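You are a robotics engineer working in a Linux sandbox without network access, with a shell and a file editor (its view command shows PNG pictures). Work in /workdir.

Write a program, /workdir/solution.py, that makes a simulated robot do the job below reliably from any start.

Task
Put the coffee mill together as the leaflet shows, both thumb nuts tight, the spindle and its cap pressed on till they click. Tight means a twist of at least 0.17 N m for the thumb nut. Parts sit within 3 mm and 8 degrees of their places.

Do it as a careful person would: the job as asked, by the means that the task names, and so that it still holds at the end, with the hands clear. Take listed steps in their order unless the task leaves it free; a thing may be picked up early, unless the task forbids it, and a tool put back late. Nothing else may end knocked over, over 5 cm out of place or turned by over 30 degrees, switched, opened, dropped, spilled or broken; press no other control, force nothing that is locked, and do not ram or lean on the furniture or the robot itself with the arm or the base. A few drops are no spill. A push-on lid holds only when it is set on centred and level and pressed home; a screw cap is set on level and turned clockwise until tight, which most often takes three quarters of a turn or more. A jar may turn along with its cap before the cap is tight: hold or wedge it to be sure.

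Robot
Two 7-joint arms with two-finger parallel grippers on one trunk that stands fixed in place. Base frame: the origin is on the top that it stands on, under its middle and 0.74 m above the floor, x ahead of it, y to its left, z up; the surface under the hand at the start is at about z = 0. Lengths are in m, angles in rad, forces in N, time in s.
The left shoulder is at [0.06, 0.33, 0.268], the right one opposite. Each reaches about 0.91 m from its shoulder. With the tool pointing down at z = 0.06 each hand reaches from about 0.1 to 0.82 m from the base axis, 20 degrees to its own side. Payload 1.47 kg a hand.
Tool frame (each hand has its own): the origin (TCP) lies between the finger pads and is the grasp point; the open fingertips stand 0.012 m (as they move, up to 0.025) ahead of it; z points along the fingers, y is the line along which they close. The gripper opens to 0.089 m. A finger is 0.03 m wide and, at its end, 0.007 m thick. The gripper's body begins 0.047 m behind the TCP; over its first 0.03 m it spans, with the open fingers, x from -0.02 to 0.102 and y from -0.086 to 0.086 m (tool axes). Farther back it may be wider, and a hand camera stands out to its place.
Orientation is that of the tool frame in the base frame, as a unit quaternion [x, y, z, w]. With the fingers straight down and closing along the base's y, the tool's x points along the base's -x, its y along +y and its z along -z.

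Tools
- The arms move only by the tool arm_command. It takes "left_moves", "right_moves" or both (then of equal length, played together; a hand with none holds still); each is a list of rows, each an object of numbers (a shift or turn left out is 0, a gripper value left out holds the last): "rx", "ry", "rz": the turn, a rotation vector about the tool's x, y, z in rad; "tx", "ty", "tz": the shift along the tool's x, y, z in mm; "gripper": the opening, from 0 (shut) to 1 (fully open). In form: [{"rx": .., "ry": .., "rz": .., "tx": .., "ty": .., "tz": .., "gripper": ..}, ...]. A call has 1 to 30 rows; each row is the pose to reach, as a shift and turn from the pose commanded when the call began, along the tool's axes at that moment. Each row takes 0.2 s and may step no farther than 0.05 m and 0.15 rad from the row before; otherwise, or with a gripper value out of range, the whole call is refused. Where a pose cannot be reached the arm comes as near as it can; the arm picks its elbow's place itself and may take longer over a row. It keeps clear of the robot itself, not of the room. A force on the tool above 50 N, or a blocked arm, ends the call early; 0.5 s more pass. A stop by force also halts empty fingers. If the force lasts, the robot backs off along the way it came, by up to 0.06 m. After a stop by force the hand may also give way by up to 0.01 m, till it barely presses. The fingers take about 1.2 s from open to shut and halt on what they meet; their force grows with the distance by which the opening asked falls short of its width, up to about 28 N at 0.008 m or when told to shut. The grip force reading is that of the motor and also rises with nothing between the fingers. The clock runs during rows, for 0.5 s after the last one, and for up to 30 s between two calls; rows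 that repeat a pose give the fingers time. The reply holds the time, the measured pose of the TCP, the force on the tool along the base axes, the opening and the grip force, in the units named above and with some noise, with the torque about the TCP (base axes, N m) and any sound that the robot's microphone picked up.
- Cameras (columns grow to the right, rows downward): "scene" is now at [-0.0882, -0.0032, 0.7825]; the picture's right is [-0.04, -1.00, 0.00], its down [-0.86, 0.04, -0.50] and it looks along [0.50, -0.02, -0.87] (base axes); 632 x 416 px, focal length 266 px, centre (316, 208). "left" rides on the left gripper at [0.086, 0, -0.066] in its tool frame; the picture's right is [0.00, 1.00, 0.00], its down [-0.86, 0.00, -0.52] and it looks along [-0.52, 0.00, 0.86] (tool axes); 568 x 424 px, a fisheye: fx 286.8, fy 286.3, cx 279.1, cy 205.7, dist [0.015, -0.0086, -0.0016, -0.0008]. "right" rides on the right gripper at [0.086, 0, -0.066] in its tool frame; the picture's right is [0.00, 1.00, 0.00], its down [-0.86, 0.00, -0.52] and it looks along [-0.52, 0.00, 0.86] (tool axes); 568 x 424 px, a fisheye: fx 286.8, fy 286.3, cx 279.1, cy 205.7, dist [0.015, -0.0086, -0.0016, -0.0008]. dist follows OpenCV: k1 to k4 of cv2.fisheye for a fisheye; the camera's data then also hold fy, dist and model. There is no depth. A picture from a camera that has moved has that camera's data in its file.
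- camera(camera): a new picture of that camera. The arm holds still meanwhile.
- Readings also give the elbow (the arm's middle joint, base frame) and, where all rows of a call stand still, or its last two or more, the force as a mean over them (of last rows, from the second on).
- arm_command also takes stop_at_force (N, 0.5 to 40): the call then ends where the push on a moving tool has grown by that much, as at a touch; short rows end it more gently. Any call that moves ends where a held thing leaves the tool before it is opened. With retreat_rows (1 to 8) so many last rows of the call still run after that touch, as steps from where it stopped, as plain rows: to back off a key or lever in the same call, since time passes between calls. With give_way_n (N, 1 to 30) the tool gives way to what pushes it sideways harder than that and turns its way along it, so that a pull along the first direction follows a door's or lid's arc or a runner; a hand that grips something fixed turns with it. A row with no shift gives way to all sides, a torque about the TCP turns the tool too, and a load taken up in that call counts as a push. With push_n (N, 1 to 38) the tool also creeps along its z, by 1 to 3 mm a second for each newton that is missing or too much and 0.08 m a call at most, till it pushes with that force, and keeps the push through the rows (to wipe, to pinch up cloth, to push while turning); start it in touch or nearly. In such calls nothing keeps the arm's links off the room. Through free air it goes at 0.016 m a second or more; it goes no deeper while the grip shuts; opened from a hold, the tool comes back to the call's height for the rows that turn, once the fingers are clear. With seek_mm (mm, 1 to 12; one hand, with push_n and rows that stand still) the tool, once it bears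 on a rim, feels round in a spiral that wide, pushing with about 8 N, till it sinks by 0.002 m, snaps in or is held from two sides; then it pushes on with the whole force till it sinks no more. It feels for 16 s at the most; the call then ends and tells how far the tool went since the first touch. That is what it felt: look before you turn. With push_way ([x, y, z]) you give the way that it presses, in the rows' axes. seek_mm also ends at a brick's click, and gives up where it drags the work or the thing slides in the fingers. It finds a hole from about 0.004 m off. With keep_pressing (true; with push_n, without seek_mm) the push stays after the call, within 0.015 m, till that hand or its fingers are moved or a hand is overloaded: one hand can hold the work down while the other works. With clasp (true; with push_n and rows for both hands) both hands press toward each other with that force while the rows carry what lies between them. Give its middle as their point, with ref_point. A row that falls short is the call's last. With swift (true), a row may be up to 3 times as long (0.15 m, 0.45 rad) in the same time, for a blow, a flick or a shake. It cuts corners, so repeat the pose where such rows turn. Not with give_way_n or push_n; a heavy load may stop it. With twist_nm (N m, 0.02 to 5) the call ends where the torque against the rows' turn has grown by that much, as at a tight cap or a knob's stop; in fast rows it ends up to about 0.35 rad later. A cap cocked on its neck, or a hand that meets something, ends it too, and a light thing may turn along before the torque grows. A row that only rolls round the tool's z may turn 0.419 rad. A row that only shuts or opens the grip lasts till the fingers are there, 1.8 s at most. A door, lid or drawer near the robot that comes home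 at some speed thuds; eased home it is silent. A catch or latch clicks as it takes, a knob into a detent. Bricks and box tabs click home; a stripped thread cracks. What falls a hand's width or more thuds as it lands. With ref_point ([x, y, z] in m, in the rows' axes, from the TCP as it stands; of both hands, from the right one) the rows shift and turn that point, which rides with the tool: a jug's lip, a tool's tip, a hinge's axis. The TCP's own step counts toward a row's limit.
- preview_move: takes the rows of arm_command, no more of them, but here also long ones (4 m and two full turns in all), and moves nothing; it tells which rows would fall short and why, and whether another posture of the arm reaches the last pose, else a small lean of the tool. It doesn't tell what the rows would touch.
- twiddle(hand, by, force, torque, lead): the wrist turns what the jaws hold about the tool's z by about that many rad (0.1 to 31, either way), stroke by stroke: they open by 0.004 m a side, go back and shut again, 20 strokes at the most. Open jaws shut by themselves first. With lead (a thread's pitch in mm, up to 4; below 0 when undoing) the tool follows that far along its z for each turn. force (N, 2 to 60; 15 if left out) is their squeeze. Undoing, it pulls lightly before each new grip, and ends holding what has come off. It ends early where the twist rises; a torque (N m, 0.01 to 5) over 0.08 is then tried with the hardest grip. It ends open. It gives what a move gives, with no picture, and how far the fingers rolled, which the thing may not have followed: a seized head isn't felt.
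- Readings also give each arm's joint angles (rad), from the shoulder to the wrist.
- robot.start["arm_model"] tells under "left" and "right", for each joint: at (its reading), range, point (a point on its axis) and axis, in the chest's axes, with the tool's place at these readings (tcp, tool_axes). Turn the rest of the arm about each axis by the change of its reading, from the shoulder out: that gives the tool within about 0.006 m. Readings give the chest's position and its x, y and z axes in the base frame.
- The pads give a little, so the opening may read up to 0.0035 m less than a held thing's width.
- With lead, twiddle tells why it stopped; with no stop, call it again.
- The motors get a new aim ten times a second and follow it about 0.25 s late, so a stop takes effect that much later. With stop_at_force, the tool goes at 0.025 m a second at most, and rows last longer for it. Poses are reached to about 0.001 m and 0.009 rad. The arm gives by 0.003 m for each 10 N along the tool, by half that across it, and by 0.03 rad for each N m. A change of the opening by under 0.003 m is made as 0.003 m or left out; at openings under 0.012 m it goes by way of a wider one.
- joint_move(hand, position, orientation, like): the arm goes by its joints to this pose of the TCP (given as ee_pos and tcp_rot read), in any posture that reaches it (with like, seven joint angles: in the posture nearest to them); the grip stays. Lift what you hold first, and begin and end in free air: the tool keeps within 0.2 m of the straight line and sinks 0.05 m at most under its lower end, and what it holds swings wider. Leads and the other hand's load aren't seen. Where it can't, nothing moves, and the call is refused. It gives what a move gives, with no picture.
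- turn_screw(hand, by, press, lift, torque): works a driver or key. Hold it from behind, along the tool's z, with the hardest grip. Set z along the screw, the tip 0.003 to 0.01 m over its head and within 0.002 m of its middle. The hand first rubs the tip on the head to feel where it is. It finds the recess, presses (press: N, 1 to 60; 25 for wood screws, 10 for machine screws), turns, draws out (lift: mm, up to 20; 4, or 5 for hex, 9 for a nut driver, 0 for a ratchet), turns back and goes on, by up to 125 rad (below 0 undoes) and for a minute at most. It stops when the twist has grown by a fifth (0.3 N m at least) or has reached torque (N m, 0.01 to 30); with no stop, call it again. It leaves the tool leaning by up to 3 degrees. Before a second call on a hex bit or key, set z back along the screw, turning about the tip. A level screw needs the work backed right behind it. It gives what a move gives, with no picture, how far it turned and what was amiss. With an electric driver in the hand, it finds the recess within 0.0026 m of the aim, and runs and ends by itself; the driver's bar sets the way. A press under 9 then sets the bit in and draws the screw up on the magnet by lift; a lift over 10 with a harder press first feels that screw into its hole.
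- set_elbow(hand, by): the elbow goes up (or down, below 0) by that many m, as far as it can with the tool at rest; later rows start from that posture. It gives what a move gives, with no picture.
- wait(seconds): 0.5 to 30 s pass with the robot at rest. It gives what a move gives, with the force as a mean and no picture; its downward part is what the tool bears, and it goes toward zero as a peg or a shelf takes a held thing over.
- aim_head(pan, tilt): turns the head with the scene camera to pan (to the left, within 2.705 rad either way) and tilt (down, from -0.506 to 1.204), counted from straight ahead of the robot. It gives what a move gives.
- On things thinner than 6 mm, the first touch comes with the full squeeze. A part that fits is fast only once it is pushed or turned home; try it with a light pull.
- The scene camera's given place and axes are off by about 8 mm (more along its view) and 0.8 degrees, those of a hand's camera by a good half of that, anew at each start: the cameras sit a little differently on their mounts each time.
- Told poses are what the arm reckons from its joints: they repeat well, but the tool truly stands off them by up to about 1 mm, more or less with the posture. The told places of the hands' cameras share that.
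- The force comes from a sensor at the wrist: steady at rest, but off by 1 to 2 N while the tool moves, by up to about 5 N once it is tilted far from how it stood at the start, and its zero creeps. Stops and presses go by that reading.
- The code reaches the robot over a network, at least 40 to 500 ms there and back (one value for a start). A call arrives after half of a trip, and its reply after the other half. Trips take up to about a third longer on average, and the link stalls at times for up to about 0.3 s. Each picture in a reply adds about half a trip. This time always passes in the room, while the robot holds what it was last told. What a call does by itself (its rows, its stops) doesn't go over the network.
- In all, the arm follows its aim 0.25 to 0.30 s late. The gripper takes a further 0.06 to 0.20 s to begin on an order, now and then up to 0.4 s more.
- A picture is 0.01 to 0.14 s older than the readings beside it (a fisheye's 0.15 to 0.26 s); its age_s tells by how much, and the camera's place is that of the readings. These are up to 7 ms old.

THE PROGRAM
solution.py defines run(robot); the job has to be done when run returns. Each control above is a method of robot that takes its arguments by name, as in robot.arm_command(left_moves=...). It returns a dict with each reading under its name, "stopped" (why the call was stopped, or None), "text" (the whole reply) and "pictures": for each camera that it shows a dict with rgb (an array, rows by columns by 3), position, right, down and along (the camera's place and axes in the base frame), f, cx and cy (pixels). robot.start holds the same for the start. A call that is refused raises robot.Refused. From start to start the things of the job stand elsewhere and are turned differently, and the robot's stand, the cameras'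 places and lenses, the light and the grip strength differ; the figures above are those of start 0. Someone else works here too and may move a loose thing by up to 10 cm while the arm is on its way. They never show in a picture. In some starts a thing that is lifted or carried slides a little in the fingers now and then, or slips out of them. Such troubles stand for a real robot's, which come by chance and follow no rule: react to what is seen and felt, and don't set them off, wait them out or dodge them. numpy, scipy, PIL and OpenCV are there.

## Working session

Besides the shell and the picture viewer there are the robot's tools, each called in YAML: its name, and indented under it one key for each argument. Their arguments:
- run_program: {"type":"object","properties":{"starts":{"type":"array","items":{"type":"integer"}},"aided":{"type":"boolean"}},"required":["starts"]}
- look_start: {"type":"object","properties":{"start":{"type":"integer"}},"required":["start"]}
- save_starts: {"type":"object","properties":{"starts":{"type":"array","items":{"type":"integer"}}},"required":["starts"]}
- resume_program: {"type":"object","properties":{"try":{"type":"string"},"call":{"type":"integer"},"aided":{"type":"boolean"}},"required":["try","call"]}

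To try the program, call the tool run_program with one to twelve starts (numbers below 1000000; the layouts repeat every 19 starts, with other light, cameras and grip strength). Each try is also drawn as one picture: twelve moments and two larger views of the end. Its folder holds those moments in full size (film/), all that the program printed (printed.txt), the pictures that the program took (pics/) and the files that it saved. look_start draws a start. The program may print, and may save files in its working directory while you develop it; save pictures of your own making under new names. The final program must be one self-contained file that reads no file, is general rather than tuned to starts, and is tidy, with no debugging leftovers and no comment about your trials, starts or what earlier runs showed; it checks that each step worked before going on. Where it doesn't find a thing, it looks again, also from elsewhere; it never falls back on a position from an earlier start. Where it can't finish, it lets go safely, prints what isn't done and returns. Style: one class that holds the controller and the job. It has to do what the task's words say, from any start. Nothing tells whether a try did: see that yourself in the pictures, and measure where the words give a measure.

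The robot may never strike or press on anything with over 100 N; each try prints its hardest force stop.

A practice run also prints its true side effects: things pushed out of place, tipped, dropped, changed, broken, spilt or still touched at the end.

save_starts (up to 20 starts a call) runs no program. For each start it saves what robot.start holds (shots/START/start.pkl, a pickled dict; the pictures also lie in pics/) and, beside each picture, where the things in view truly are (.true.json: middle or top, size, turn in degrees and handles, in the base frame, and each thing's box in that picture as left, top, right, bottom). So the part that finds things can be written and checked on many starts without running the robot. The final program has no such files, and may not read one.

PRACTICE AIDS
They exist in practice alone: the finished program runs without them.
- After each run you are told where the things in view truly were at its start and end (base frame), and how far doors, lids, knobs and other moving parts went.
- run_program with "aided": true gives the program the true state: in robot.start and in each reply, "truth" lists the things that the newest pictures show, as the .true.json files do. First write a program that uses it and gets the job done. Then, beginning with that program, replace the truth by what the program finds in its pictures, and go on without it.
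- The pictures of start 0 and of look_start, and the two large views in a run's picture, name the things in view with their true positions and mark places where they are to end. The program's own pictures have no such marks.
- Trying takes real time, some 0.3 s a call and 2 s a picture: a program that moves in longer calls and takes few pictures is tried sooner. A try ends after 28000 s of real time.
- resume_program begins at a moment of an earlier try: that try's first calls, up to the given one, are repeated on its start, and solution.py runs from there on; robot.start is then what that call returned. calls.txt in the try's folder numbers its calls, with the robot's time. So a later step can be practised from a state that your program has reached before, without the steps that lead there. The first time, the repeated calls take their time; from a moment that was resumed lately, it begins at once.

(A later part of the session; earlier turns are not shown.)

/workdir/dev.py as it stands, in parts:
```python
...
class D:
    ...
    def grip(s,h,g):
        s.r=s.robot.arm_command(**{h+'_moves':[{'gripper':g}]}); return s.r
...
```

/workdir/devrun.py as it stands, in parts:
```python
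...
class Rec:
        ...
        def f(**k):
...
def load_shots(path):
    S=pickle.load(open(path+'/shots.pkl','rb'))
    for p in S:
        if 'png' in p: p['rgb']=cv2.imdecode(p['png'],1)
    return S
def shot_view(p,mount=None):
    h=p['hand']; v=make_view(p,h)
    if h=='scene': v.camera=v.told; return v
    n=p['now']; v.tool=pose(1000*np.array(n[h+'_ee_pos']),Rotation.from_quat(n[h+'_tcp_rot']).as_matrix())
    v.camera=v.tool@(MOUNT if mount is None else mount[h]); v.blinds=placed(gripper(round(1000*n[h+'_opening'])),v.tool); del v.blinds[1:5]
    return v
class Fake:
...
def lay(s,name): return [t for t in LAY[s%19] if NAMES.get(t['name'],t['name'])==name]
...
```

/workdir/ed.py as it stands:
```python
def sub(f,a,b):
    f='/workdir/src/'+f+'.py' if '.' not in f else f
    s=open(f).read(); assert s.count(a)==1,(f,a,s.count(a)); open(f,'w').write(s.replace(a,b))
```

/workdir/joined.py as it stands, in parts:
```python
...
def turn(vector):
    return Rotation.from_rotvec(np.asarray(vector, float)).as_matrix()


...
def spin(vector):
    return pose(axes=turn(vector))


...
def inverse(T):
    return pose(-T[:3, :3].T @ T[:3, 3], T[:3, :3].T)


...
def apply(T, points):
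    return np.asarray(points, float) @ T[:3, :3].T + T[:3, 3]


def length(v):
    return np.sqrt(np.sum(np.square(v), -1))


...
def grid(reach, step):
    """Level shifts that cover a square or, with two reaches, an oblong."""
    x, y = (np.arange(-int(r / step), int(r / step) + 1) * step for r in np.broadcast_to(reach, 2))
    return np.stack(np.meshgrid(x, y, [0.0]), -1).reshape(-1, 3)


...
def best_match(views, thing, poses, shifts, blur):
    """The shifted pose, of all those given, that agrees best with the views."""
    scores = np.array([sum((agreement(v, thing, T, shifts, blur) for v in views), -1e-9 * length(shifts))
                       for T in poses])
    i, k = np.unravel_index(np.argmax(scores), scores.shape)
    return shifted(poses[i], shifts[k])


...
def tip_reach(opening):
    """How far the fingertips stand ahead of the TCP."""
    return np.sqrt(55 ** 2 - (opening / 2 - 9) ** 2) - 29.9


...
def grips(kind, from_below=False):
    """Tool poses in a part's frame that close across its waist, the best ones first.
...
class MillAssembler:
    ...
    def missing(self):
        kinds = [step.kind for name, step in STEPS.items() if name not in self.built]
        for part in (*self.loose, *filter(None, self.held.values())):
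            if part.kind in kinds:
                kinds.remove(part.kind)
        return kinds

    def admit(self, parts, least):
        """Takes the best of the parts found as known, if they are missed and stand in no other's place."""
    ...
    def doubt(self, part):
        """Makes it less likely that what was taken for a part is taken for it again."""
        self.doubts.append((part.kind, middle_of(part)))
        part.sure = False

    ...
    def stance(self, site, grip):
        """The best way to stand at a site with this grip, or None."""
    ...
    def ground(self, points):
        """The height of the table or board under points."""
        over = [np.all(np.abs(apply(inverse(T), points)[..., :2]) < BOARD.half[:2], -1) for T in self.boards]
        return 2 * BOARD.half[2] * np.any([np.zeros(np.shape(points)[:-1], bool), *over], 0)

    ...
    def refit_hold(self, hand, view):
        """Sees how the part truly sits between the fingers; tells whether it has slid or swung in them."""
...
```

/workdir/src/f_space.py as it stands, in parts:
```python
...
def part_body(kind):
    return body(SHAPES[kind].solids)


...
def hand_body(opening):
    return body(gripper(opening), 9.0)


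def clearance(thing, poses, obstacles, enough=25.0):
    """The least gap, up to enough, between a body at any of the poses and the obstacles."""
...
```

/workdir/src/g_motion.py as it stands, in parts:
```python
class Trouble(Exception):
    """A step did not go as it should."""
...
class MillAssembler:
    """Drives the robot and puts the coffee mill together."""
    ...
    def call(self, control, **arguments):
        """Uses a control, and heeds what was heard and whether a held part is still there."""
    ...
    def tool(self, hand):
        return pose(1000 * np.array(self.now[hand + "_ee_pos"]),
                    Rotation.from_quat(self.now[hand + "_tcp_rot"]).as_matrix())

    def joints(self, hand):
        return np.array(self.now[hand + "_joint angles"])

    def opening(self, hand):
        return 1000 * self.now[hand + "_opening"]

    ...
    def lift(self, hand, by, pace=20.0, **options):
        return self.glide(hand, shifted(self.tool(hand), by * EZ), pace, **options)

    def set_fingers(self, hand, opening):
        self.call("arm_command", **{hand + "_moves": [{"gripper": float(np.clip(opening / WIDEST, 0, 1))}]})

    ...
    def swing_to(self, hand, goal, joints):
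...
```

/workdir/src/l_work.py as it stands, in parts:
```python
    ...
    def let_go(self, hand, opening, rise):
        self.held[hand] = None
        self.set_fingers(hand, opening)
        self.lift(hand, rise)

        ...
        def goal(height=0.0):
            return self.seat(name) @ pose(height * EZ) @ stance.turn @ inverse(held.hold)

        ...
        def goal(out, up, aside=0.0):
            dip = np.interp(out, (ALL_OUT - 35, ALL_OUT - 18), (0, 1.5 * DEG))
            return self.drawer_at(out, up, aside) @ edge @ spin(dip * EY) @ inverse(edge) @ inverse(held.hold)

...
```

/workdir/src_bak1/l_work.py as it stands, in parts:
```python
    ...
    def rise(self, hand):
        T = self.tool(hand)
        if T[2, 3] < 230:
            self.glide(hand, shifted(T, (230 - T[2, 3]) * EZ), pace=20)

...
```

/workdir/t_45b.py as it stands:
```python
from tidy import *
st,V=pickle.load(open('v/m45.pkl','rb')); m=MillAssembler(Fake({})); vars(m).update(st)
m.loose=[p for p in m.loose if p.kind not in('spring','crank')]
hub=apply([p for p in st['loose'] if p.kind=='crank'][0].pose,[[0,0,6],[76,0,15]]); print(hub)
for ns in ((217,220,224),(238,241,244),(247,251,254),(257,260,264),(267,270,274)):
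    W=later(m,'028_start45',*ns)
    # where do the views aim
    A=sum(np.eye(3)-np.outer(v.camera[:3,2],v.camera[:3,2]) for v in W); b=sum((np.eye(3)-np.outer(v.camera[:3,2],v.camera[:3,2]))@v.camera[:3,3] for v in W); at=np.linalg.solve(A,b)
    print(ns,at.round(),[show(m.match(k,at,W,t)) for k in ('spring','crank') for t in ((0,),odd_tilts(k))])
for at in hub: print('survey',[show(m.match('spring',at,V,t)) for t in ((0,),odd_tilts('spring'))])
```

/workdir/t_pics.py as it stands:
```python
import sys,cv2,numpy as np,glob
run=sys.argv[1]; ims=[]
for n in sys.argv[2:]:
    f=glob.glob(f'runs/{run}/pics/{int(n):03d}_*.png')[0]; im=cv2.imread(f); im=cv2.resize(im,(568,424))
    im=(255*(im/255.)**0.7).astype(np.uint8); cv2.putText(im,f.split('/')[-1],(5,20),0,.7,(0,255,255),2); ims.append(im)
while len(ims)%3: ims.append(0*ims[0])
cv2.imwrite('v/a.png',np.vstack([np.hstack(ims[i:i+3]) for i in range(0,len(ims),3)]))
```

```bash
cd /workdir && ls runs/028_start43/pics/*.png | sed 's/.*\///' | sort -n | sed -n 22,48p | tr '\n' ' '; head -5 runs/028_start43/printed.txt; python t_pics.py 028_start43 $(ls runs/028_start43/pics/*.png | sed 's/.*\///' | sort -n | awk -F_ '$1>=136' | head -6 | cut -d_ -f1 | sed 's/^0*//')
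```

```text
084_right.png 089_left.png 092_left.png 096_left.png 101_left.png 107_left.png 113_left.png 136_left.png 142_left.png 149_left.png 156_left.png 164_left.png 181_right.png 184_right.png 188_right.png 195_right.png 200_right.png 207_right.png 215_right.png 220_right.png 231_right.png 242_right.png 253_right.png 264_right.png 275_right.png 286_right.png 296_right.png Trouble at 259 s, with the spindle: the spindle would not go on.
Trouble at 271 s, with the spindle: the spindle would not go on.
Trouble at 281 s, with the spindle: the spindle would not go on.
Trouble at 378 s, with the spindle: the spindle did not click.
Trouble at 400 s, with the spindle: the spindle did not click.
```

View /workdir/v/a.png

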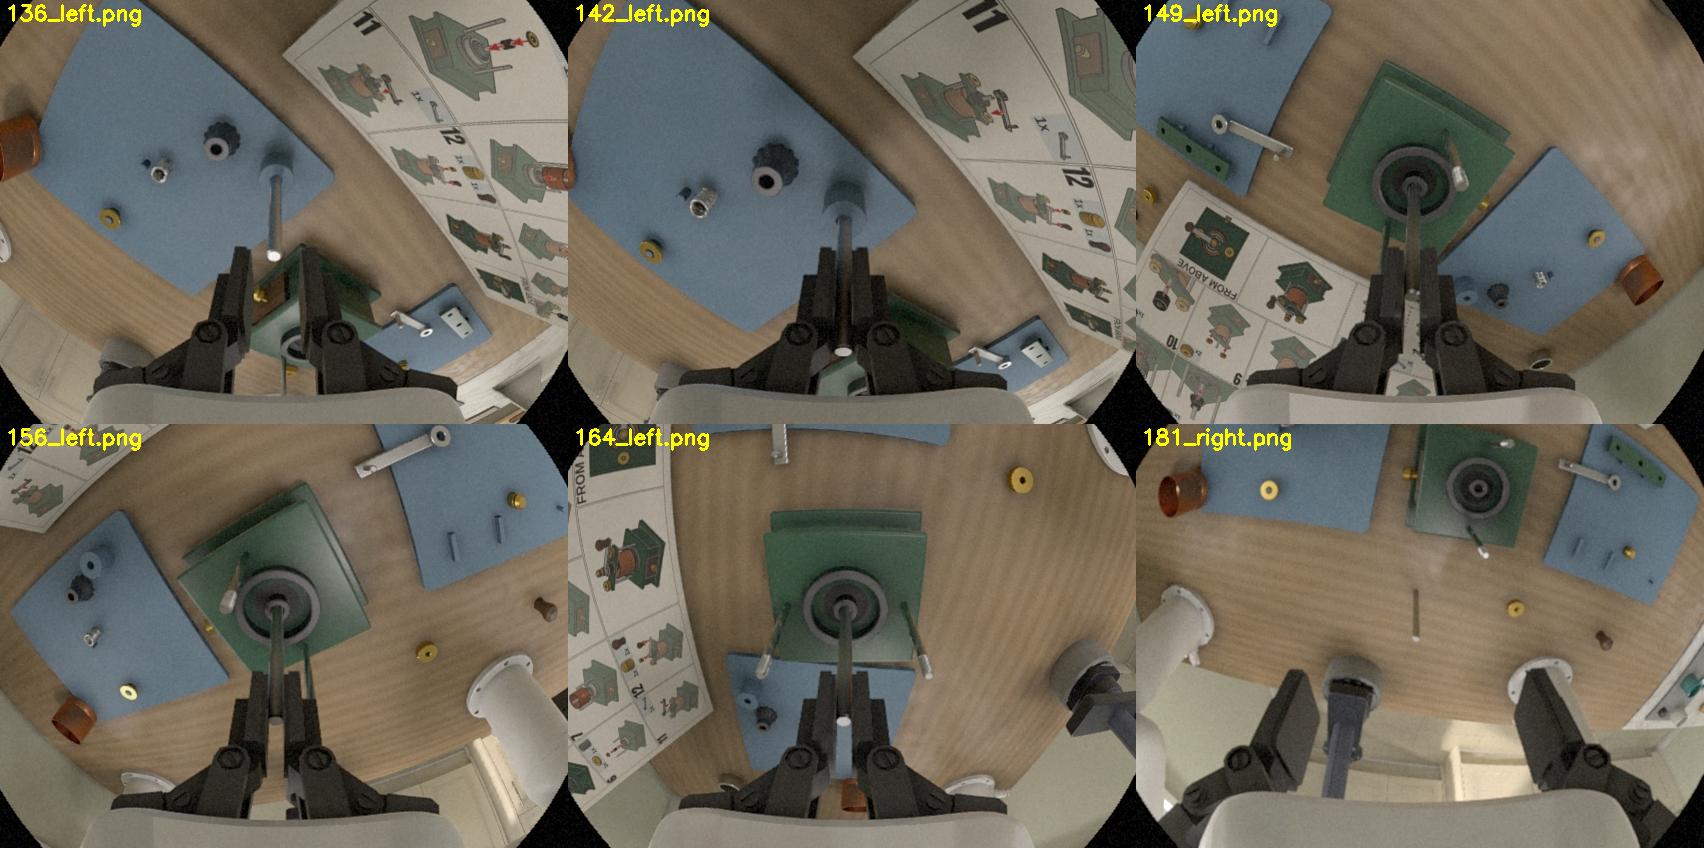

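```bash
cd /workdir && grep -h "TRUE hold" runs/02[2-6]_*/log.txt | grep SLID | cut -c1-120; grep -h "TRUE hold spindle" runs/02[2-6]_*/log.txt | awk '{print}' | cut -c1-100 | sort | uniq | awk 'NR%8==0'
```

```text
    TRUE hold grip [ 1.63  0.43 -2.07] tilt 3 2.6 SLID
    TRUE hold cone [-0.05 -0.72  3.04] tilt 1 0.2 SLID
    TRUE hold grip [1.62 0.54 3.02] tilt 5 5.3 SLID
    TRUE hold drawer [-3.95  0.46  8.66] tilt 8 1.4 SLID
    TRUE hold crank [ 0.48 -1.08 -5.71] tilt 7 0.3 SLID
    TRUE hold crank [ 0.29 -0.68 -6.08] tilt 7 0.2 SLID
    TRUE hold spindle [-2.89  1.15  1.44] tilt 179 0.0 SLID
    TRUE hold drawer [ 6.5  -0.44 10.84] tilt 9 1.6 SLID
    TRUE hold crank [ 0.01 -0.81 -5.5 ] tilt 7 0.2 SLID
    TRUE hold crank [-0.9  -0.33 -5.04] tilt 7 0.1 SLID
    TRUE hold drawer [-0.39  0.22  5.12] tilt 4 1.4 SLID
    TRUE hold hopper [5.13 0.09 6.23] tilt 1 0.2 SLID
    TRUE hold nut [-3.87  0.59 -0.19] tilt 0 0.2 SLID
    TRUE hold crank [ 1.06 -0.17  4.84] tilt 8 0.3 SLID
    TRUE hold hopper [0.79 0.17 5.53] tilt 0 0.2 SLID
    TRUE hold crank [ 1.28 -0.18 -5.7 ] tilt 7 0.3 SLID
    TRUE hold crank [ 1.54 -0.08 -5.66] tilt 7 0.1 SLID
    TRUE hold cone [1.5  0.79 4.76] tilt 1 0.5 SLID
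    TRUE hold spring [-2.78  0.9   0.43] tilt 0 0.1 SLID
    TRUE hold spindle [11.43  0.6  21.03] tilt 18 0.1 SLID
    TRUE hold spindle [14.04  0.51 18.99] tilt 24 0.2 SLID
    TRUE hold spindle [11.43 -0.23 21.57] tilt 23 0.4 SLID
    TRUE hold spindle [ 0.31  0.88 -0.45] tilt 1 0.3 
    TRUE hold spindle [ 0.83 -0.01 -0.25] tilt 0 0.3 
    TRUE hold spindle [-0.24 -0.07 -0.25] tilt 0 0.5 
    TRUE hold spindle [-0.46 -0.06 -0.25] tilt 0 0.1 
    TRUE hold spindle [-0.57  0.58 -0.25] tilt 0 0.2 
    TRUE hold spindle [-0.69 -0.1  -0.25] tilt 0 0.0 
    TRUE hold spindle [-0.81  0.56  0.04] tilt 0 0.2 
    TRUE hold spindle [-1.14  0.12  0.25] tilt 0 0.1 
    TRUE hold spindle [-2.03 -0.19 -0.25] tilt 0 0.1 
```

```bash
cd /workdir && cat t_sl.py; grep -l "TRUE hold spindle.*SLID" runs/*/log.txt
```

```text
from devrun import *
import sys,io,contextlib,copy
rng=np.random.default_rng(1)
res=[]
for run in sys.argv[1:]:
    S=load_shots('runs/'+run); m=MillAssembler(Fake(S[0]['now']))
    prev=None
    for i,p in enumerate(S):
        h=p['hand']; c=p.get('ctx'); H=c and c['held'][h]
        if not H: prev=None; continue
        v=shot_view(p,{k:M@(ROUNDING if int(run[:3])<19 else np.eye(4)) for k,M in c['mount'].items()}); v.wood=c['wood'][h]
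        if prev is None: prev=(v,H); continue
        if prev==0: continue
        ref,H0=prev; prev=0
        g=min(grips(H0.kind),key=lambda g:length(step_between(g.pose,H0.grip.pose)*[1,1,1,50,50,50]))
        def go(hold):
            m.held[h]=Record(kind=H0.kind,hold=hold,grip=g,exact=H0.exact,view=ref); f=io.StringIO()
            with contextlib.redirect_stdout(f): s=m.refit_hold(h,v)
            return s,m.held[h].hold,f.getvalue().split()[-2:]
        s,h0,t=go(H0.hold); line=f"{run[3:]} {i} {H0.kind:8s}{g.lean:4d} {'SLID' if s else '    '} {t[0]:>6}{t[1]:>6} {step_between(H0.hold@g.pivot,h0@g.pivot)[[0,1,2,4]]*[1,1,1,57]}"
        for dz,a in ((4,0),(4,5),(2,-10)):
            wrong=H0.hold@g.pivot@pose(dz*EZ)@spin(a*DEG*EY)@inverse(g.pivot)
            s,h1,t=go(wrong); e=step_between(h0,h1)
            line+=f" | {t[0]:>5} x{e[0]:5.1f} z{e[2]:5.1f} a{e[4]*57:5.1f}"
        print(line,flush=True)
runs/023_start3/log.txt
runs/026_start33/log.txt
```

```bash
cd /workdir && grep -n -A14 "TRUE hold spindle.*SLID" runs/026_start33/log.txt | grep -v "^[0-9]*-[0-9]* t=" | cut -c1-170 | head -50; python - <<'E'
from ed import sub
sub('l_work','''        shifts = (grid((1 if held.exact else 5, 7), 1)[:, [0, 2, 1]] - 5 * EZ) @ (T @ pivot)[:3, :3].T
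        swings = [T @ pivot @ spin(a * DEG * EY) @ inverse(pivot) for a in (0, -4, 4, -8, 8, -13, 13, -18, 18)]
        rough = best_match([view], thing, swings, shifts, 1.0)
''','''        play = max(7, 0.3 * thing.middle[2])
        slides = grid((1 if held.exact else 5, play), 1)[:, [0, 2, 1]] + (2 - play) * EZ
        swings = [T @ pivot @ spin(a * DEG * EY) for a in (0, -4, 4, -8, 8, -13, 13, -18, 18, -23, 23)]
        rough = [best_match([view], thing, [F @ inverse(pivot)], slides @ F[:3, :3].T, 1.0) for F in swings]
        rough = best_match([view], thing, rough, np.zeros((1, 3)), 1.0)
''')
E
cat > t_sl2.py <<'E'
from tidy import *
import sys
kinds=sys.argv[1].split(',')
for run in sorted(glob.glob('runs/02[3-6]_*')):
    try: S=load_shots(run)
    except Exception: continue
    m=MillAssembler(Fake(S[0]['now'])); ref=None; tries=0
    for i,p in enumerate(S):
        h=p['hand']; c=p.get('ctx'); H=c and c['held'][h]
        if not H: ref=None; continue
        if kinds!=['all'] and H.kind not in kinds: continue
        v=shot_view(p,c['mount']); v.wood=c['wood'][h]
        if ref is None: ref=v; tries=0; continue
        tries+=1
        if not hasattr(H.grip,'pivot'): continue
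        m.held[h]=Record(kind=H.kind,hold=H.hold,grip=H.grip,exact=H.exact,view=ref,tries=tries); f=io.StringIO()
        with contextlib.redirect_stdout(f): s=m.refit_hold(h,v)
        want=apply(m.held[h].hold,SHAPES[H.kind].middle); old=apply(H.hold,SHAPES[H.kind].middle)
        cs=[apply(inverse(v.tool),1000*np.array(t['centre'])) for t in p['truth'] or [] if NAMES.get(t['name'])==H.kind]
        cs=[x for x in cs if length(x-old)<40]
        if cs and (s or length((cs[0]-old)[[0,2]])>2.5 or len(sys.argv)>2): print(run[5:],i,H.kind,H.grip.lean,tries,'SLID' if s else '    ',f.getvalue().split()[-2:],'before',(cs[0]-old).round(1),'after',(cs[0]-want).round(1),flush=True)
E
time python t_sl2.py spindle v
```

```text
235:    TRUE hold spindle [11.43  0.6  21.03] tilt 18 0.1 SLID
236-  case [0.36 0.55 0.56] 0.44
237-  in hand [ 0.04  0.1  -0.03  0.04  0.  ] [-3.82  0.12  1.57  2.17 -0.  ] 0.04 0.11
240-  poke [0. 0.] [0.16 0.24] 30.6 [-0.01  0.14 -0.4 ] False
243-  poke [-0.8  0. ] [-0.75 -0.01] 30.2 [-0.24  0.63 -0.2 ] False
246-  poke [ 0.  -0.6] [0.5  0.47] 30.4 [-0.31  0.55 -0.2 ] False
249-  poke [ 0.2 -0.6] [ 0.85 -0.93] 30.1 [-0.31  0.55 -0.1 ] False
--
292:    TRUE hold spindle [14.04  0.51 18.99] tilt 24 0.2 SLID
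293-  case [-0.08  0.14 -0.39] 0.43
294-  in hand [ 0.72 -0.09 -0.14 -0.01 -0.  ] [ 23.62  -0.38  -0.57 -17.24   0.  ] -0.07 -0.14
297-  poke [0. 0.] [0.11 0.68] 13.9 [-0.49  0.59 -0.1 ] False
300-  poke [-1.  0.] [-1.24  0.02] 13.4 [0.14 0.27 0.1 ] False
303-  poke [-0.4 -0.8] [-0.66 -0.83] 13.1 [-0.17  0.76 -0.1 ] False
306-  poke [-1.8 -1. ] [-1.65 -0.78] 13.1 [ 0.09  0.4  -0.2 ] False
--
349:    TRUE hold spindle [11.43 -0.23 21.57] tilt 23 0.4 SLID
350-  case [ 0.04  0.07 -0.18] 0.46
351-  in hand [-0.15 -0.09  0.03  0.05 -0.  ] [-0.36 -0.07  1.9  -0.36  0.  ] 0.02 -0.02
354-  poke [0. 0.] [-0.19 -0.28] 16.0 [-0.24 -1.02  0.  ] False
357-  poke [1.2 0. ] [ 0.72 -0.33] 15.7 [ 0.02 -0.4   0.  ] False
360-  poke [0.8 1. ] [0.65 0.97] 15.7 [-0.16 -0.81  0.2 ] False
363-  poke [2.2 0.2] [2.2  0.06] 14.6 [-0.86 -0.75  0.1 ] False
023_start3 31 spindle -90 1      ['-0.02', '-0.01'] before [-2.9  1.1  1.4] after [-2.6  0.7  2.4]
024_start19 24 spindle 0 1      ['-0.01', '-0.0'] before [ 0.1  0.7 -0.3] after [ 0.1  0.6 -0.2]
024_start22 24 spindle 0 1      ['0.03', '0.11'] before [-0.8  0.4 -0.6] after [-0.7  0.1 -0.6]
024_start25 27 spindle 0 1      ['0.01', '0.02'] before [ 0.6  0.1 -0.2] after [ 0.6  0.  -0.1]
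024_start32 26 spindle 0 1      ['0.03', '-0.03'] before [-0.5  0.2 -0.3] after [-0.5  0.  -0.3]
025_start21 37 spindle 0 1      ['0.01', '-0.01'] before [-0.5 -0.4  0. ] after [-0.6 -0.4  0. ]
025_start23 24 spindle 0 1      ['0.03', '0.1'] before [-1.2 -0.1 -0.5] after [-1.  -0.2 -0.5]
025_start24 27 spindle 0 1      ['0.04', '0.18'] before [-0.2  1.3  0.4] after [-0.4  1.2  0.4]
025_start26 27 spindle 0 1      ['0.1', '0.08'] before [ 0.3 -0.2  0.1] after [ 0.4 -0.1  0.1]
025_start28 27 spindle 0 1      ['-0.02', '-0.21'] before [ 0.1 -0.8 -0.6] after [ 0.2 -0.8 -0.6]
025_start29 27 spindle 0 1      ['0.04', '-0.05'] before [-1.1  1.1 -0.6] after [-1.1  1.2 -0.6]
025_start31 29 spindle 0 1      ['0.15', '0.1'] before [-0.4 -0.3  0. ] after [-0.5 -0.5  0. ]
025_start35 24 spindle 0 1      ['0.01', '0.0'] before [ 0.1 -0.7  0.2] after [ 0.1 -0.7  0.2]
025_start38 24 spindle 0 1      ['0.15', '0.17'] before [-0.8 -0.1  0.2] after [-0.7 -0.1  0.3]
025_start39 24 spindle 0 1      ['0.02', '-0.06'] before [ 0.8 -0.2 -0.4] after [ 0.9 -0.2 -0.3]
026_start20 24 spindle 0 1      ['-0.01', '0.04'] before [ 0.1 -0.4  0. ] after [ 0.2 -0.4  0.1]
026_start21 29 spindle 0 1      ['0.03', '-0.0'] before [-1.1  0.1  0.2] after [-1.1  0.1  0.3]
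026_start24 27 spindle 0 1      ['0.07', '0.05'] before [-2.  -0.4 -0.1] after [-2.  -0.4 -0.2]
026_start27 29 spindle 0 1      ['0.03', '0.04'] before [0.8 0.2 0.2] after [0.7 0.2 0.2]
026_start29 27 spindle 0 1      ['0.02', '0.01'] before [-0.5  0.3 -0.8] after [-0.4  0.3 -0.8]
026_start30 31 spindle 0 1      ['0.05', '0.06'] before [-0.8 -0.5  0.1] after [-0.6 -0.5  0.2]
026_start31 31 spindle 0 1      ['0.01', '0.01'] before [-0.7  0.3 -0.5] after [-0.6  0.2 -0.4]
026_start33 47 spindle 0 1      ['0.03', '0.05'] before [11.4  0.6 21. ] after [11.4  0.6 21. ]
026_start33 48 spindle 0 2      ['-0.07', '-0.15'] before [14.   0.5 19. ] after [13.9  0.5 19. ]
026_start33 49 spindle 0 3      ['0.03', '-0.11'] before [11.4 -0.2 21.6] after [11.5 -0.3 21.6]
026_start33 55 spindle 78 1      ['0.01', '0.04'] before [ 1.1 -0.8 -0. ] after [ 0.8 -1.1 -0.2]
026_start34 29 spindle 0 1      ['0.05', '0.04'] before [-1.6 -0.2  0.4] after [-1.6 -0.3  0.5]
026_start35 24 spindle 0 1      ['0.03', '0.07'] before [-0.1  0.2 -0.3] after [-0.1  0.2 -0.3]
026_start36 32 spindle 0 1      ['0.09', '-0.02'] before [ 0.3  0.9 -0.4] after [ 0.4  0.9 -0.5]
026_start37 24 spindle 0 1      ['0.03', '0.03'] before [-0.5  0.4 -0.4] after [-0.3  0.2 -0.3]
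real	0m23.216s
user	0m21.654s
sys	0m1.298s
```

```bash
cd /workdir && python t_pics.py 028_start43 188 195 200 207 215 220; sed -n 195,222p runs/028_start43/calls.txt | tr '\n' ';'
```

```text
195 382.8 s joint_move;196 384.0 s wait;197 384.2 s camera;198 385.8 s arm_command;199 389.1 s arm_command;200 393.3 s arm_command;201 398.3 s arm_command;202 399.5 s arm_command;203 401.9 s arm_command;204 403.4 s arm_command;205 404.4 s joint_move;206 405.6 s wait;207 405.9 s camera;208 407.4 s arm_command;209 410.8 s arm_command;210 414.8 s arm_command;211 419.9 s arm_command;212 421.4 s arm_command;213 423.7 s arm_command;214 425.4 s arm_command;215 426.4 s joint_move;216 427.6 s wait;217 427.8 s camera;218 429.4 s arm_command;219 432.9 s arm_command;220 437.2 s arm_command;221 442.4 s arm_command;222 443.5 s arm_command;
```

View /workdir/v/a.png

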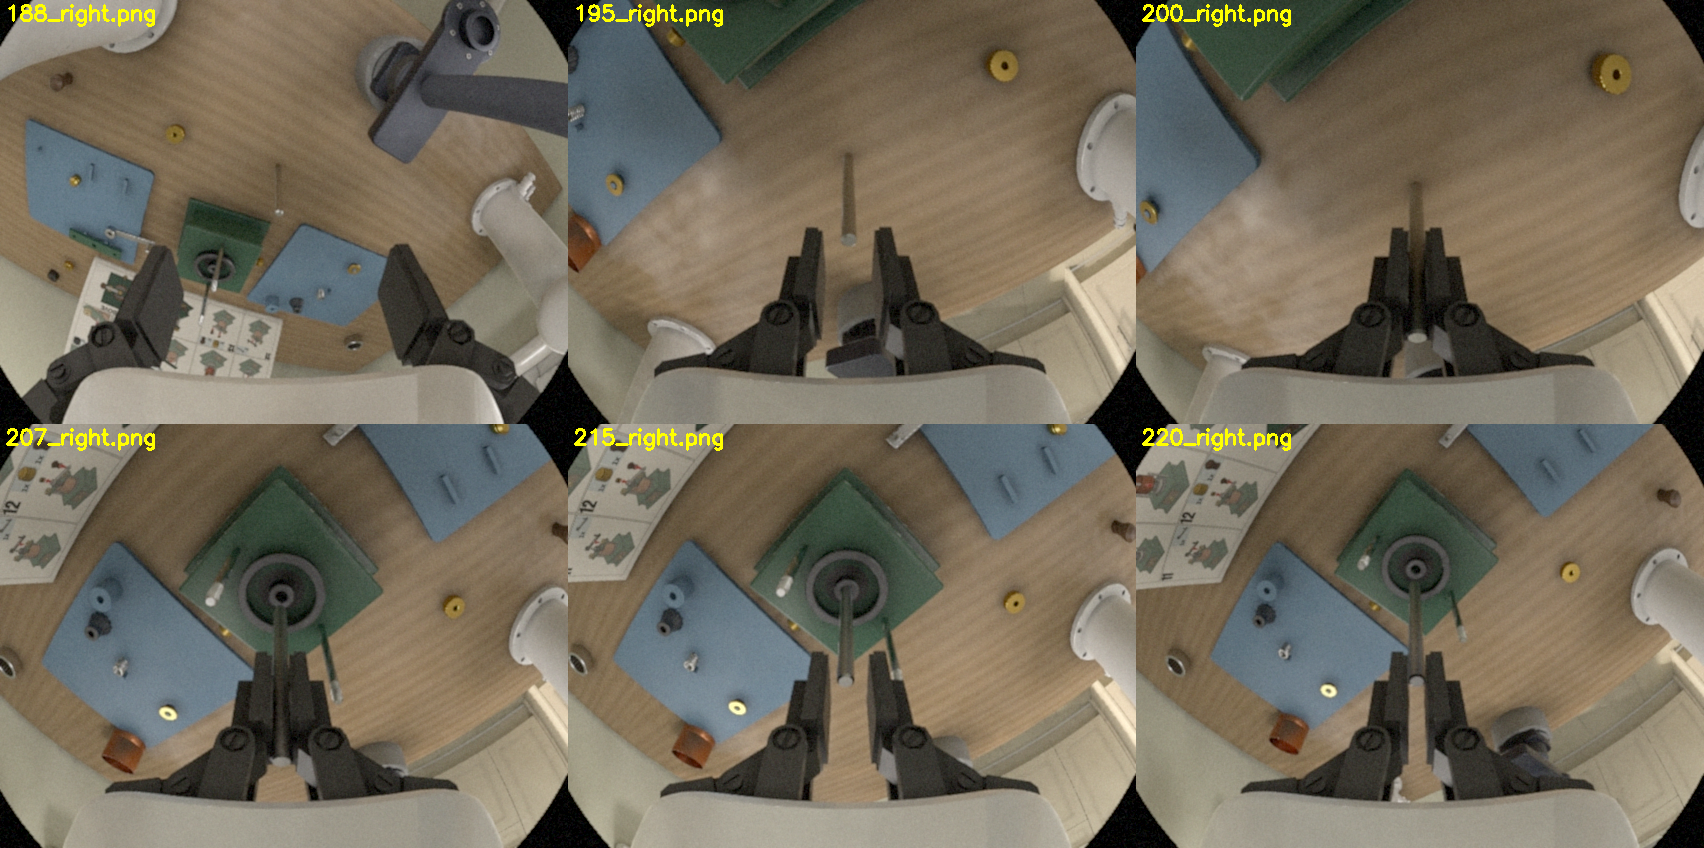

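```bash
cd /workdir && cp src_bak6/l_work.py src/l_work.py && python - <<'E'
from ed import sub
sub('l_work','if not width - 4 < self.opening(hand) < width + 2.5:','if not width - 3 < self.opening(hand) < width + 2.5:')
sub('l_work','''        above = SHAPES[held.kind].hull[:, 2].max() - held.grip.pivot[2, 3]
        self.let_go(hand, stance.opening, max(way + 10, above + 25))
''','''        tips = apply(held.grip.pose, hand_body(stance.opening).points)[:, 2].min()
        self.let_go(hand, stance.opening, max(way + 10, SHAPES[held.kind].hull[:, 2].max() - tips + 20))
''')
sub('l_work','max(way + HOVER - left, 10) * up), 10)','max(way + HOVER - left, 18) * up), 10)')
sub('l_work','''        _, hand, k = min(options)
        self.set_fingers(hand, opening)
''','''        _, hand, k = min(options)
        self.rise(hand)
        self.set_fingers(hand, opening)
''')
sub('l_work','''        print("  on top", (self.tool(hand) - goal)[2, 3])
        home = self.snapped or abs((self.tool(hand) - goal)[2, 3]) < 2
        self.lift(hand, 30)
        if not home:
            raise Trouble("the " + name + " did not click")
''','''        left = (self.tool(hand) - goal)[2, 3]
        print("  on top", left)
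        self.lift(hand, 30)
        if left < -4:
            del self.built[name]
            raise Trouble("the " + name + " is not in its place")
        if left > 2 and not self.snapped:
            raise Trouble("the " + name + " did not click")
''')
sub('g_motion','''    def swing_to(self, hand, goal, joints):
        try:
            reply = self.call("joint_move", hand=hand, position=(goal[:3, 3] / 1000).tolist(),
                              orientation=Rotation.from_matrix(goal[:3, :3]).as_quat().tolist(),
                              like=joints.tolist())
        except NoWay:
            return False
        if reply["stopped"]:
            raise Trouble("the arm met something on its way")
        return True
''','''    def swing_to(self, hand, goal, joints):
        """Moves by the joints, and tells whether the robot would. An arm that meets something goes back."""
        def stopped(T, like):
            return self.call("joint_move", hand=hand, position=(T[:3, 3] / 1000).tolist(), like=like.tolist(),
                             orientation=Rotation.from_matrix(T[:3, :3]).as_quat().tolist())["stopped"]

        before = self.tool(hand), self.joints(hand)
        try:
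            if not stopped(goal, joints):
                return True
        except NoWay:
            return False
        self.barred.append((hand, goal))
        stopped(*before)
        raise Trouble("the arm met something on its way")
''')
sub('f_zgrips','''        if (overlap >= min(3.5 if aside < -10 else 5, 0.9 * span) and (lean or not aside) and (span < 12 or height >= low)
                and clearance(hand_body(round(width + 2)), [G], [part_body(kind)], 1) > 0.2):''','''        if (overlap >= min(3.5 if aside < -10 else 5, 0.9 * span) and (lean or not aside)
                and (span < 12 or height >= low)
                and clearance(hand_body(round(width + 2)), [G], [part_body(kind)], 1) > 0.2):''')
E
grep -h "on top" runs/*/log.txt | awk '{printf "%.1f ",$3}'; echo; python - <<'E'
from devrun import *
for k in SHAPES:
    if k in WAISTS and k!='drawer':
        step=[s for s in STEPS.values() if s.kind==k][0]
        out=[]
        for g in grips(k)[:3]+grips(k)[-2:]:
            tips=apply(g.pose,hand_body(round(g.width+9)).points)[:,2].min(); top=SHAPES[k].hull[:,2].max()
            out.append((g.lean,round(max(step.way+10,top-g.pivot[2,3]+25)),round(max(step.way+10,top-tips+20))))
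        print(k,out)
E
```

```text
2.4 1.8 0.7 -0.3 0.1 
spindle [(0, 53, 66), (0, 65, 78), (0, 48, 57), (104, 56, 183), (-104, 56, 138)]
cone [(0, 108, 108), (0, 108, 108), (0, 108, 108), (104, 108, 153), (-104, 108, 108)]
ring [(0, 119, 119), (0, 119, 119), (0, 119, 119), (104, 119, 161), (-104, 119, 119)]
spring [(0, 84, 84), (0, 84, 84), (0, 84, 84), (104, 84, 160), (-104, 84, 115)]
washer [(0, 62, 62), (0, 62, 62), (9, 62, 62), (-104, 62, 126), (-104, 62, 106)]
hopper [(0, 108, 108), (0, 108, 108), (0, 108, 108), (104, 108, 174), (-104, 108, 129)]
bridge [(0, 57, 57), (0, 57, 57), (0, 57, 57), (-104, 57, 127), (-104, 57, 108)]
nut [(0, 30, 33), (0, 30, 31), (0, 30, 30), (-104, 31, 129), (-104, 29, 110)]
collar [(0, 50, 50), (0, 50, 50), (0, 50, 50), (104, 50, 158), (-104, 50, 113)]
crank [(0, 44, 48), (0, 44, 48), (0, 44, 46), (104, 40, 163), (-104, 40, 118)]
cap [(0, 35, 37), (0, 35, 36), (0, 33, 33), (-104, 37, 134), (-104, 34, 115)]
grip [(0, 34, 36), (0, 34, 34), (0, 34, 33), (-104, 34, 132), (-104, 33, 113)]
```

```bash
cd /workdir && python - <<'E'
from ed import sub
sub('l_work','''        tips = apply(held.grip.pose, hand_body(stance.opening).points)[:, 2].min()
''','''        tips = apply(held.grip.pose, [(x, 0, tip_reach(stance.opening)) for x in (-15, 15)])[:, 2].min()
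''')
sub('j_search','''        stuff = SHAPES[part.kind].solids[0].stuff
        alike = {kind for kind in self.missing() if SHAPES[kind].round and SHAPES[kind].solids[0].stuff == stuff}
''','''        alike = {kind for kind in self.missing() if SHAPES[kind].solids[0].stuff == SHAPES[part.kind].solids[0].stuff}
''')
sub('j_search','''        best.sure = True
        self.admit([best], 0.45)
        if best.score <= 0.45:
            self.doubt(part)
''','''        best.sure = True
        least = max(0.45, (0.62 if SHAPES[best.kind].round else 0.53) - 0.08 * self.vain_searches[best.kind])
        self.admit([best], least)
        if best.score <= least:
            self.doubt(part)
''')
sub('j_search','''            self.doubts.clear()
''','''            self.doubts.clear()
            self.vain_searches[kind] += 1
''')
sub('g_motion','''        self.doubts = []
''','''        self.doubts = []
        self.vain_searches = Counter()
''')
sub('d_zcolour','''            found += [turn(EZ * a * DEG) @ turn(EX * tilt * DEG) for a in headings]
''','''            axis = EY if kind == "crank" and abs(tilt) < 30 else EX
            found += [turn(EZ * a * DEG) @ turn(axis * tilt * DEG) for a in headings]
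''')
sub('c_parts','"crank": (180, 90, -90)','"crank": (11, -7, 180, 90, -90)')
sub('i_parts','''            shifts[:, 2] = rests if thing.round else (rests + self.ground(at + shifts) - hull[:, 2].min()) / 2
''','''            sunk = self.ground(at + shifts) - hull[:, 2].min()
            shifts[:, 2] = rests if thing.round or any(tilts) else (rests + sunk) / 2
''')
sub('i_parts','''                steady = np.ptp(under) > 0 or kind == "crank" or tilt > 2.9 or abs(tilt - np.pi / 2) < 0.35
''','''                play = 0.3 if kind == "crank" else 0.0
                steady = np.ptp(under) > 0 or tilt < play or tilt > 2.9 - play / 2 or abs(tilt - np.pi / 2) < 0.35
''')
E
time python t_45b.py; cat t_cr3.py
```

```text
[[ 490.48 -287.06   13.62]
 [ 526.26 -354.7    15.27]]
(217, 220, 224) [ 495. -289.   12.] ['spring [500.0, -295.0, 11.0] s=0.34 tilt=0', 'spring [493.0, -288.0, 13.0] s=0.47 tilt=89', 'crank [509.0, -320.0, 16.0] s=0.89 tilt=11', 'crank [509.0, -321.0, 17.0] s=0.70 tilt=10']
(238, 241, 244) [ 492. -290.   14.] ['spring [486.0, -282.0, 19.0] s=0.41 tilt=6', 'spring [488.0, -285.0, 20.0] s=0.49 tilt=34', 'crank [496.0, -318.0, 17.0] s=0.54 tilt=10', 'crank [498.0, -321.0, 18.0] s=0.82 tilt=17']
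(247, 251, 254) [ 486. -303.  -37.] ['spring [495.0, -311.0, 18.0] s=0.55 tilt=6', 'spring [494.0, -298.0, 14.0] s=0.51 tilt=89', 'crank [497.0, -323.0, 17.0] s=0.58 tilt=6', 'crank [497.0, -321.0, 18.0] s=0.88 tilt=14']
(257, 260, 264) [ 510. -340.   28.] ['spring [503.0, -326.0, 11.0] s=0.31 tilt=0', 'spring [501.0, -340.0, 8.0] s=0.41 tilt=85', 'crank [498.0, -320.0, 17.0] s=0.79 tilt=16', 'crank [498.0, -321.0, 18.0] s=0.82 tilt=19']
(267, 270, 274) [ 504. -309.   33.] ['spring [493.0, -312.0, 20.0] s=0.22 tilt=6', 'spring [493.0, -304.0, 13.0] s=0.47 tilt=83', 'crank [498.0, -320.0, 18.0] s=0.89 tilt=18', 'crank [498.0, -320.0, 18.0] s=0.89 tilt=17']
survey ['spring [487.0, -288.0, 19.0] s=0.60 tilt=0', 'spring [495.0, -290.0, 12.0] s=0.75 tilt=35']
survey ['spring [522.0, -345.0, 11.0] s=0.45 tilt=0', 'spring [517.0, -342.0, 13.0] s=0.38 tilt=29']
from t_flip import *
print([(round(g.side/DEG),g.lean,np.round(g.pose[:3,3]).tolist(),round(g.cost,1)) for g in grips('crank') if abs(g.lean)>60 and abs(np.sin(g.side))>.8])
rng=np.random.default_rng(1)
for s in range(0,19,2):
    m=world(s); name=kind='crank'
    for n,st in STEPS.items():
        if n==name: break
        m.loose=[p for p in m.loose if p is not [q for q in m.loose if q.kind==st.kind][0]]; m.built[n]=Record(kind=st.kind,pose=st.pose)
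    part=[p for p in m.loose if p.kind==kind][0]; at=middle_of(part)+np.r_[rng.normal(size=2)*40,0]
    T=pose(at,turn(EZ*rng.uniform(0,6.3))@turn(EY*3.4*DEG)@turn(EX*rng.choice([-90,90])*DEG))@pose(-SHAPES[kind].middle)
    hull=apply(T,SHAPES[kind].hull); part.pose=shifted(T,(m.ground(hull)-hull[:,2]).max()*EZ); part.level=False
    t0=time.time(); mv,p,final=next((x for x in m.moves(name,part) if x[1]),(part,None,None))
    print(s,at.round(),mv.kind,final,p and (p.hand,p.grip.lean,round(p.cost,1),round(angle_between(p.end[:3,2],EZ)/DEG)),round(time.time()-t0),flush=True)
real	0m18.815s
user	0m20.030s
sys	0m1.040s
```

```bash
cd /workdir && python - <<'E'
from ed import sub
sub('i_parts','''                play = 0.3 if kind == "crank" else 0.0
                steady = np.ptp(under) > 0 or tilt < play or tilt > 2.9 - play / 2 or abs(tilt - np.pi / 2) < 0.35
''','''                steady = np.ptp(under) > 0 or abs(np.sin(2 * tilt)) < 0.64 and (tilt > 1 or kind == "crank")
''')
E
python - <<'E'
import glob,re
from devrun import *
for f in sorted(glob.glob('runs/01[78]_*/log.txt')+glob.glob('runs/02[1-6]_*/log.txt')):
    L=open(f).read().split('\n'); s=int(re.search(r'start(\d+)',f).group(1)); c=1000*np.array(lay(s,'case')[0]['centre'])
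    for i,l in enumerate(L):
        if 'left the tool' in l:
            p=np.array(eval(re.search(r' p (\[.*?\])',l).group(1)))
            prev=[x for x in L[:i] if ' p [' in x][-1]; p0=np.array(eval(re.search(r' p (\[.*?\])',prev).group(1)))
            nxt=[x for x in L[i:i+6] if 'slipped' in x]
            print(f[5:-8],l.split()[2],'from',round(length((p0-c)[:2])),round(p0[2]),'to',round(length((p-c)[:2])),round(p[2]),nxt and nxt[0][-45:])
E
```

```text
018_start13 arm_command from 2 192 to 1 185 E the washer slipped out of the fingers 623.6
018_start5 joint_move from 203 220 to 183 221 BLE the cone slipped out of the fingers 358.4
018_start5 joint_move from 197 220 to 143 220 BLE the cone slipped out of the fingers 413.2
021_start9 arm_command from 424 89 to 425 180 ng: the ring slipped out of the fingers 349.1
021_start9 arm_command from 206 47 to 206 102 : the hopper slipped out of the fingers 559.4
021_start9 arm_command from 437 81 to 437 89 nut: the nut slipped out of the fingers 853.7
022_start10 joint_move from 288 180 to 203 194 : the spring slipped out of the fingers 398.9
022_start12 arm_command from 333 44 to 333 98 ne: the cone slipped out of the fingers 284.2
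022_start12 arm_command from 291 38 to 291 94 ap: the cap slipped out of the fingers 1183.0
022_start18 joint_move from 293 460 to 131 153 : the drawer slipped out of the fingers 179.8
022_start18 arm_command from 415 34 to 415 89 ng: the ring slipped out of the fingers 428.6
022_start2 joint_move from 134 350 to 496 351 : the drawer slipped out of the fingers 208.9
022_start2 arm_command from 491 100 to 491 158 []
023_start3 arm_command from 270 40 to 270 40 []
023_start3 arm_command from 307 40 to 307 40 []
025_start21 joint_move from 257 219 to 183 222 ridge: the bridge slipped out of the fingers.
025_start23 arm_command from 450 55 to 450 110 opper: the hopper slipped out of the fingers.
025_start23 arm_command from 121 40 to 121 95  crank: the crank slipped out of the fingers.
025_start38 joint_move from 278 220 to 230 220 ridge: the bridge slipped out of the fingers.
026_start24 arm_command from 462 36 to 462 91 he ring: the ring slipped out of the fingers.
026_start24 arm_command from 373 81 to 373 217 cond nut: the nut slipped out of the fingers.
026_start27 arm_command from 435 92 to 433 100 he cone: the cone slipped out of the fingers.
026_start27 arm_command from 220 36 to 220 91 irst nut: the nut slipped out of the fingers.
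026_start31 joint_move from 124 114 to 160 182 rawer: the drawer slipped out of the fingers.
026_start33 arm_command from 242 37 to 242 92  the cap: the cap slipped out of the fingers.
```

```bash
cd /workdir && python - <<'E'
from ed import sub
sub('l_work','except Trouble as trouble:','except (Trouble, ValueError) as trouble:')
E
python build.py; cat t_plan.py; cp dev_full.py solution.py
```

```text
2266 lines; prints: 2
from t_why import *
for s in map(int,sys.argv[1:]):
    m=world(s); out=[]; t0=time.time()
    for name,st in STEPS.items():
        for k in range(6):
            part=[p for p in m.loose if p.kind==st.kind][0]
            mv,p,final=next((x for x in m.moves(name,part) if x[1]),(part,None,None))
            if not p: out.append(f'**{name} NONE**'); break
            if not final or p.cost>3.2: out.append(f"{name}:{mv.kind}{'' if final else '>aside'} {p.hand[0]} {p.grip.lean} {p.cost:.1f}")
            if final: break
            m.loose=[q for q in m.loose if q is not mv]
            for ly,spot in itertools.product(rest_tilts(mv.kind,p.grip.from_below),[p.spot,*m.free_spots(mv)]):
                site=m.rest_site(p.hand,mv,spot,ly); st2=m.stance(site,p.grip)
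                if st2: mv.pose=shifted(site.pose@st2.turn,-3*EZ); break
            else: out.append('**no rest**')
            m.loose.append(mv); m.set_aside.add(mv.kind)
        m.loose=[p for p in m.loose if p is not part]; m.built[name]=Record(kind=st.kind,pose=st.pose)
    print(s,round(time.time()-t0),out,flush=True)
```

```bash
cd /workdir && export OPENBLAS_NUM_THREADS=1 && (python t_plan.py 0 2 4 6 8 10 12 14 16 18 > v/p1.txt & python t_plan.py 1 3 5 7 9 11 13 15 17 > v/p2.txt; wait); sort -n v/p1.txt v/p2.txt | cut -c1-260
```

```text
Still running in the background as job /tmp/bash_jobs.1000/4068c9ed0fd0 (pid 9689).
```

```bash
cd /workdir && sort -n v/p1.txt v/p2.txt | cut -c1-260
```

```text
0 45 []
1 104 ['grip:grip>aside l -55 4.6', 'grip:grip l 45 4.4']
2 29 ['drawer:drawer>aside r 9 1.7']
3 36 []
4 42 []
5 31 []
6 29 []
7 19 []
8 56 ['drawer:drawer>aside l -35 3.0', 'crank:crank r 25 3.4']
9 76 []
10 35 []
11 80 ['drawer:crank>aside r 0 1.7', 'drawer:grip>aside r 0 1.2']
12 104 ['drawer:drawer>aside l -35 3.8']
13 63 ['drawer:grip>aside r 0 1.4']
14 74 ['drawer:drawer>aside l 0 4.4']
15 83 ['drawer:hopper>aside r 0 1.0', 'ring:ring l 35 4.1']
16 78 []
17 103 ['grip:grip r 78 4.8']
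18 111 ['drawer:drawer>aside r 25 2.2']
```

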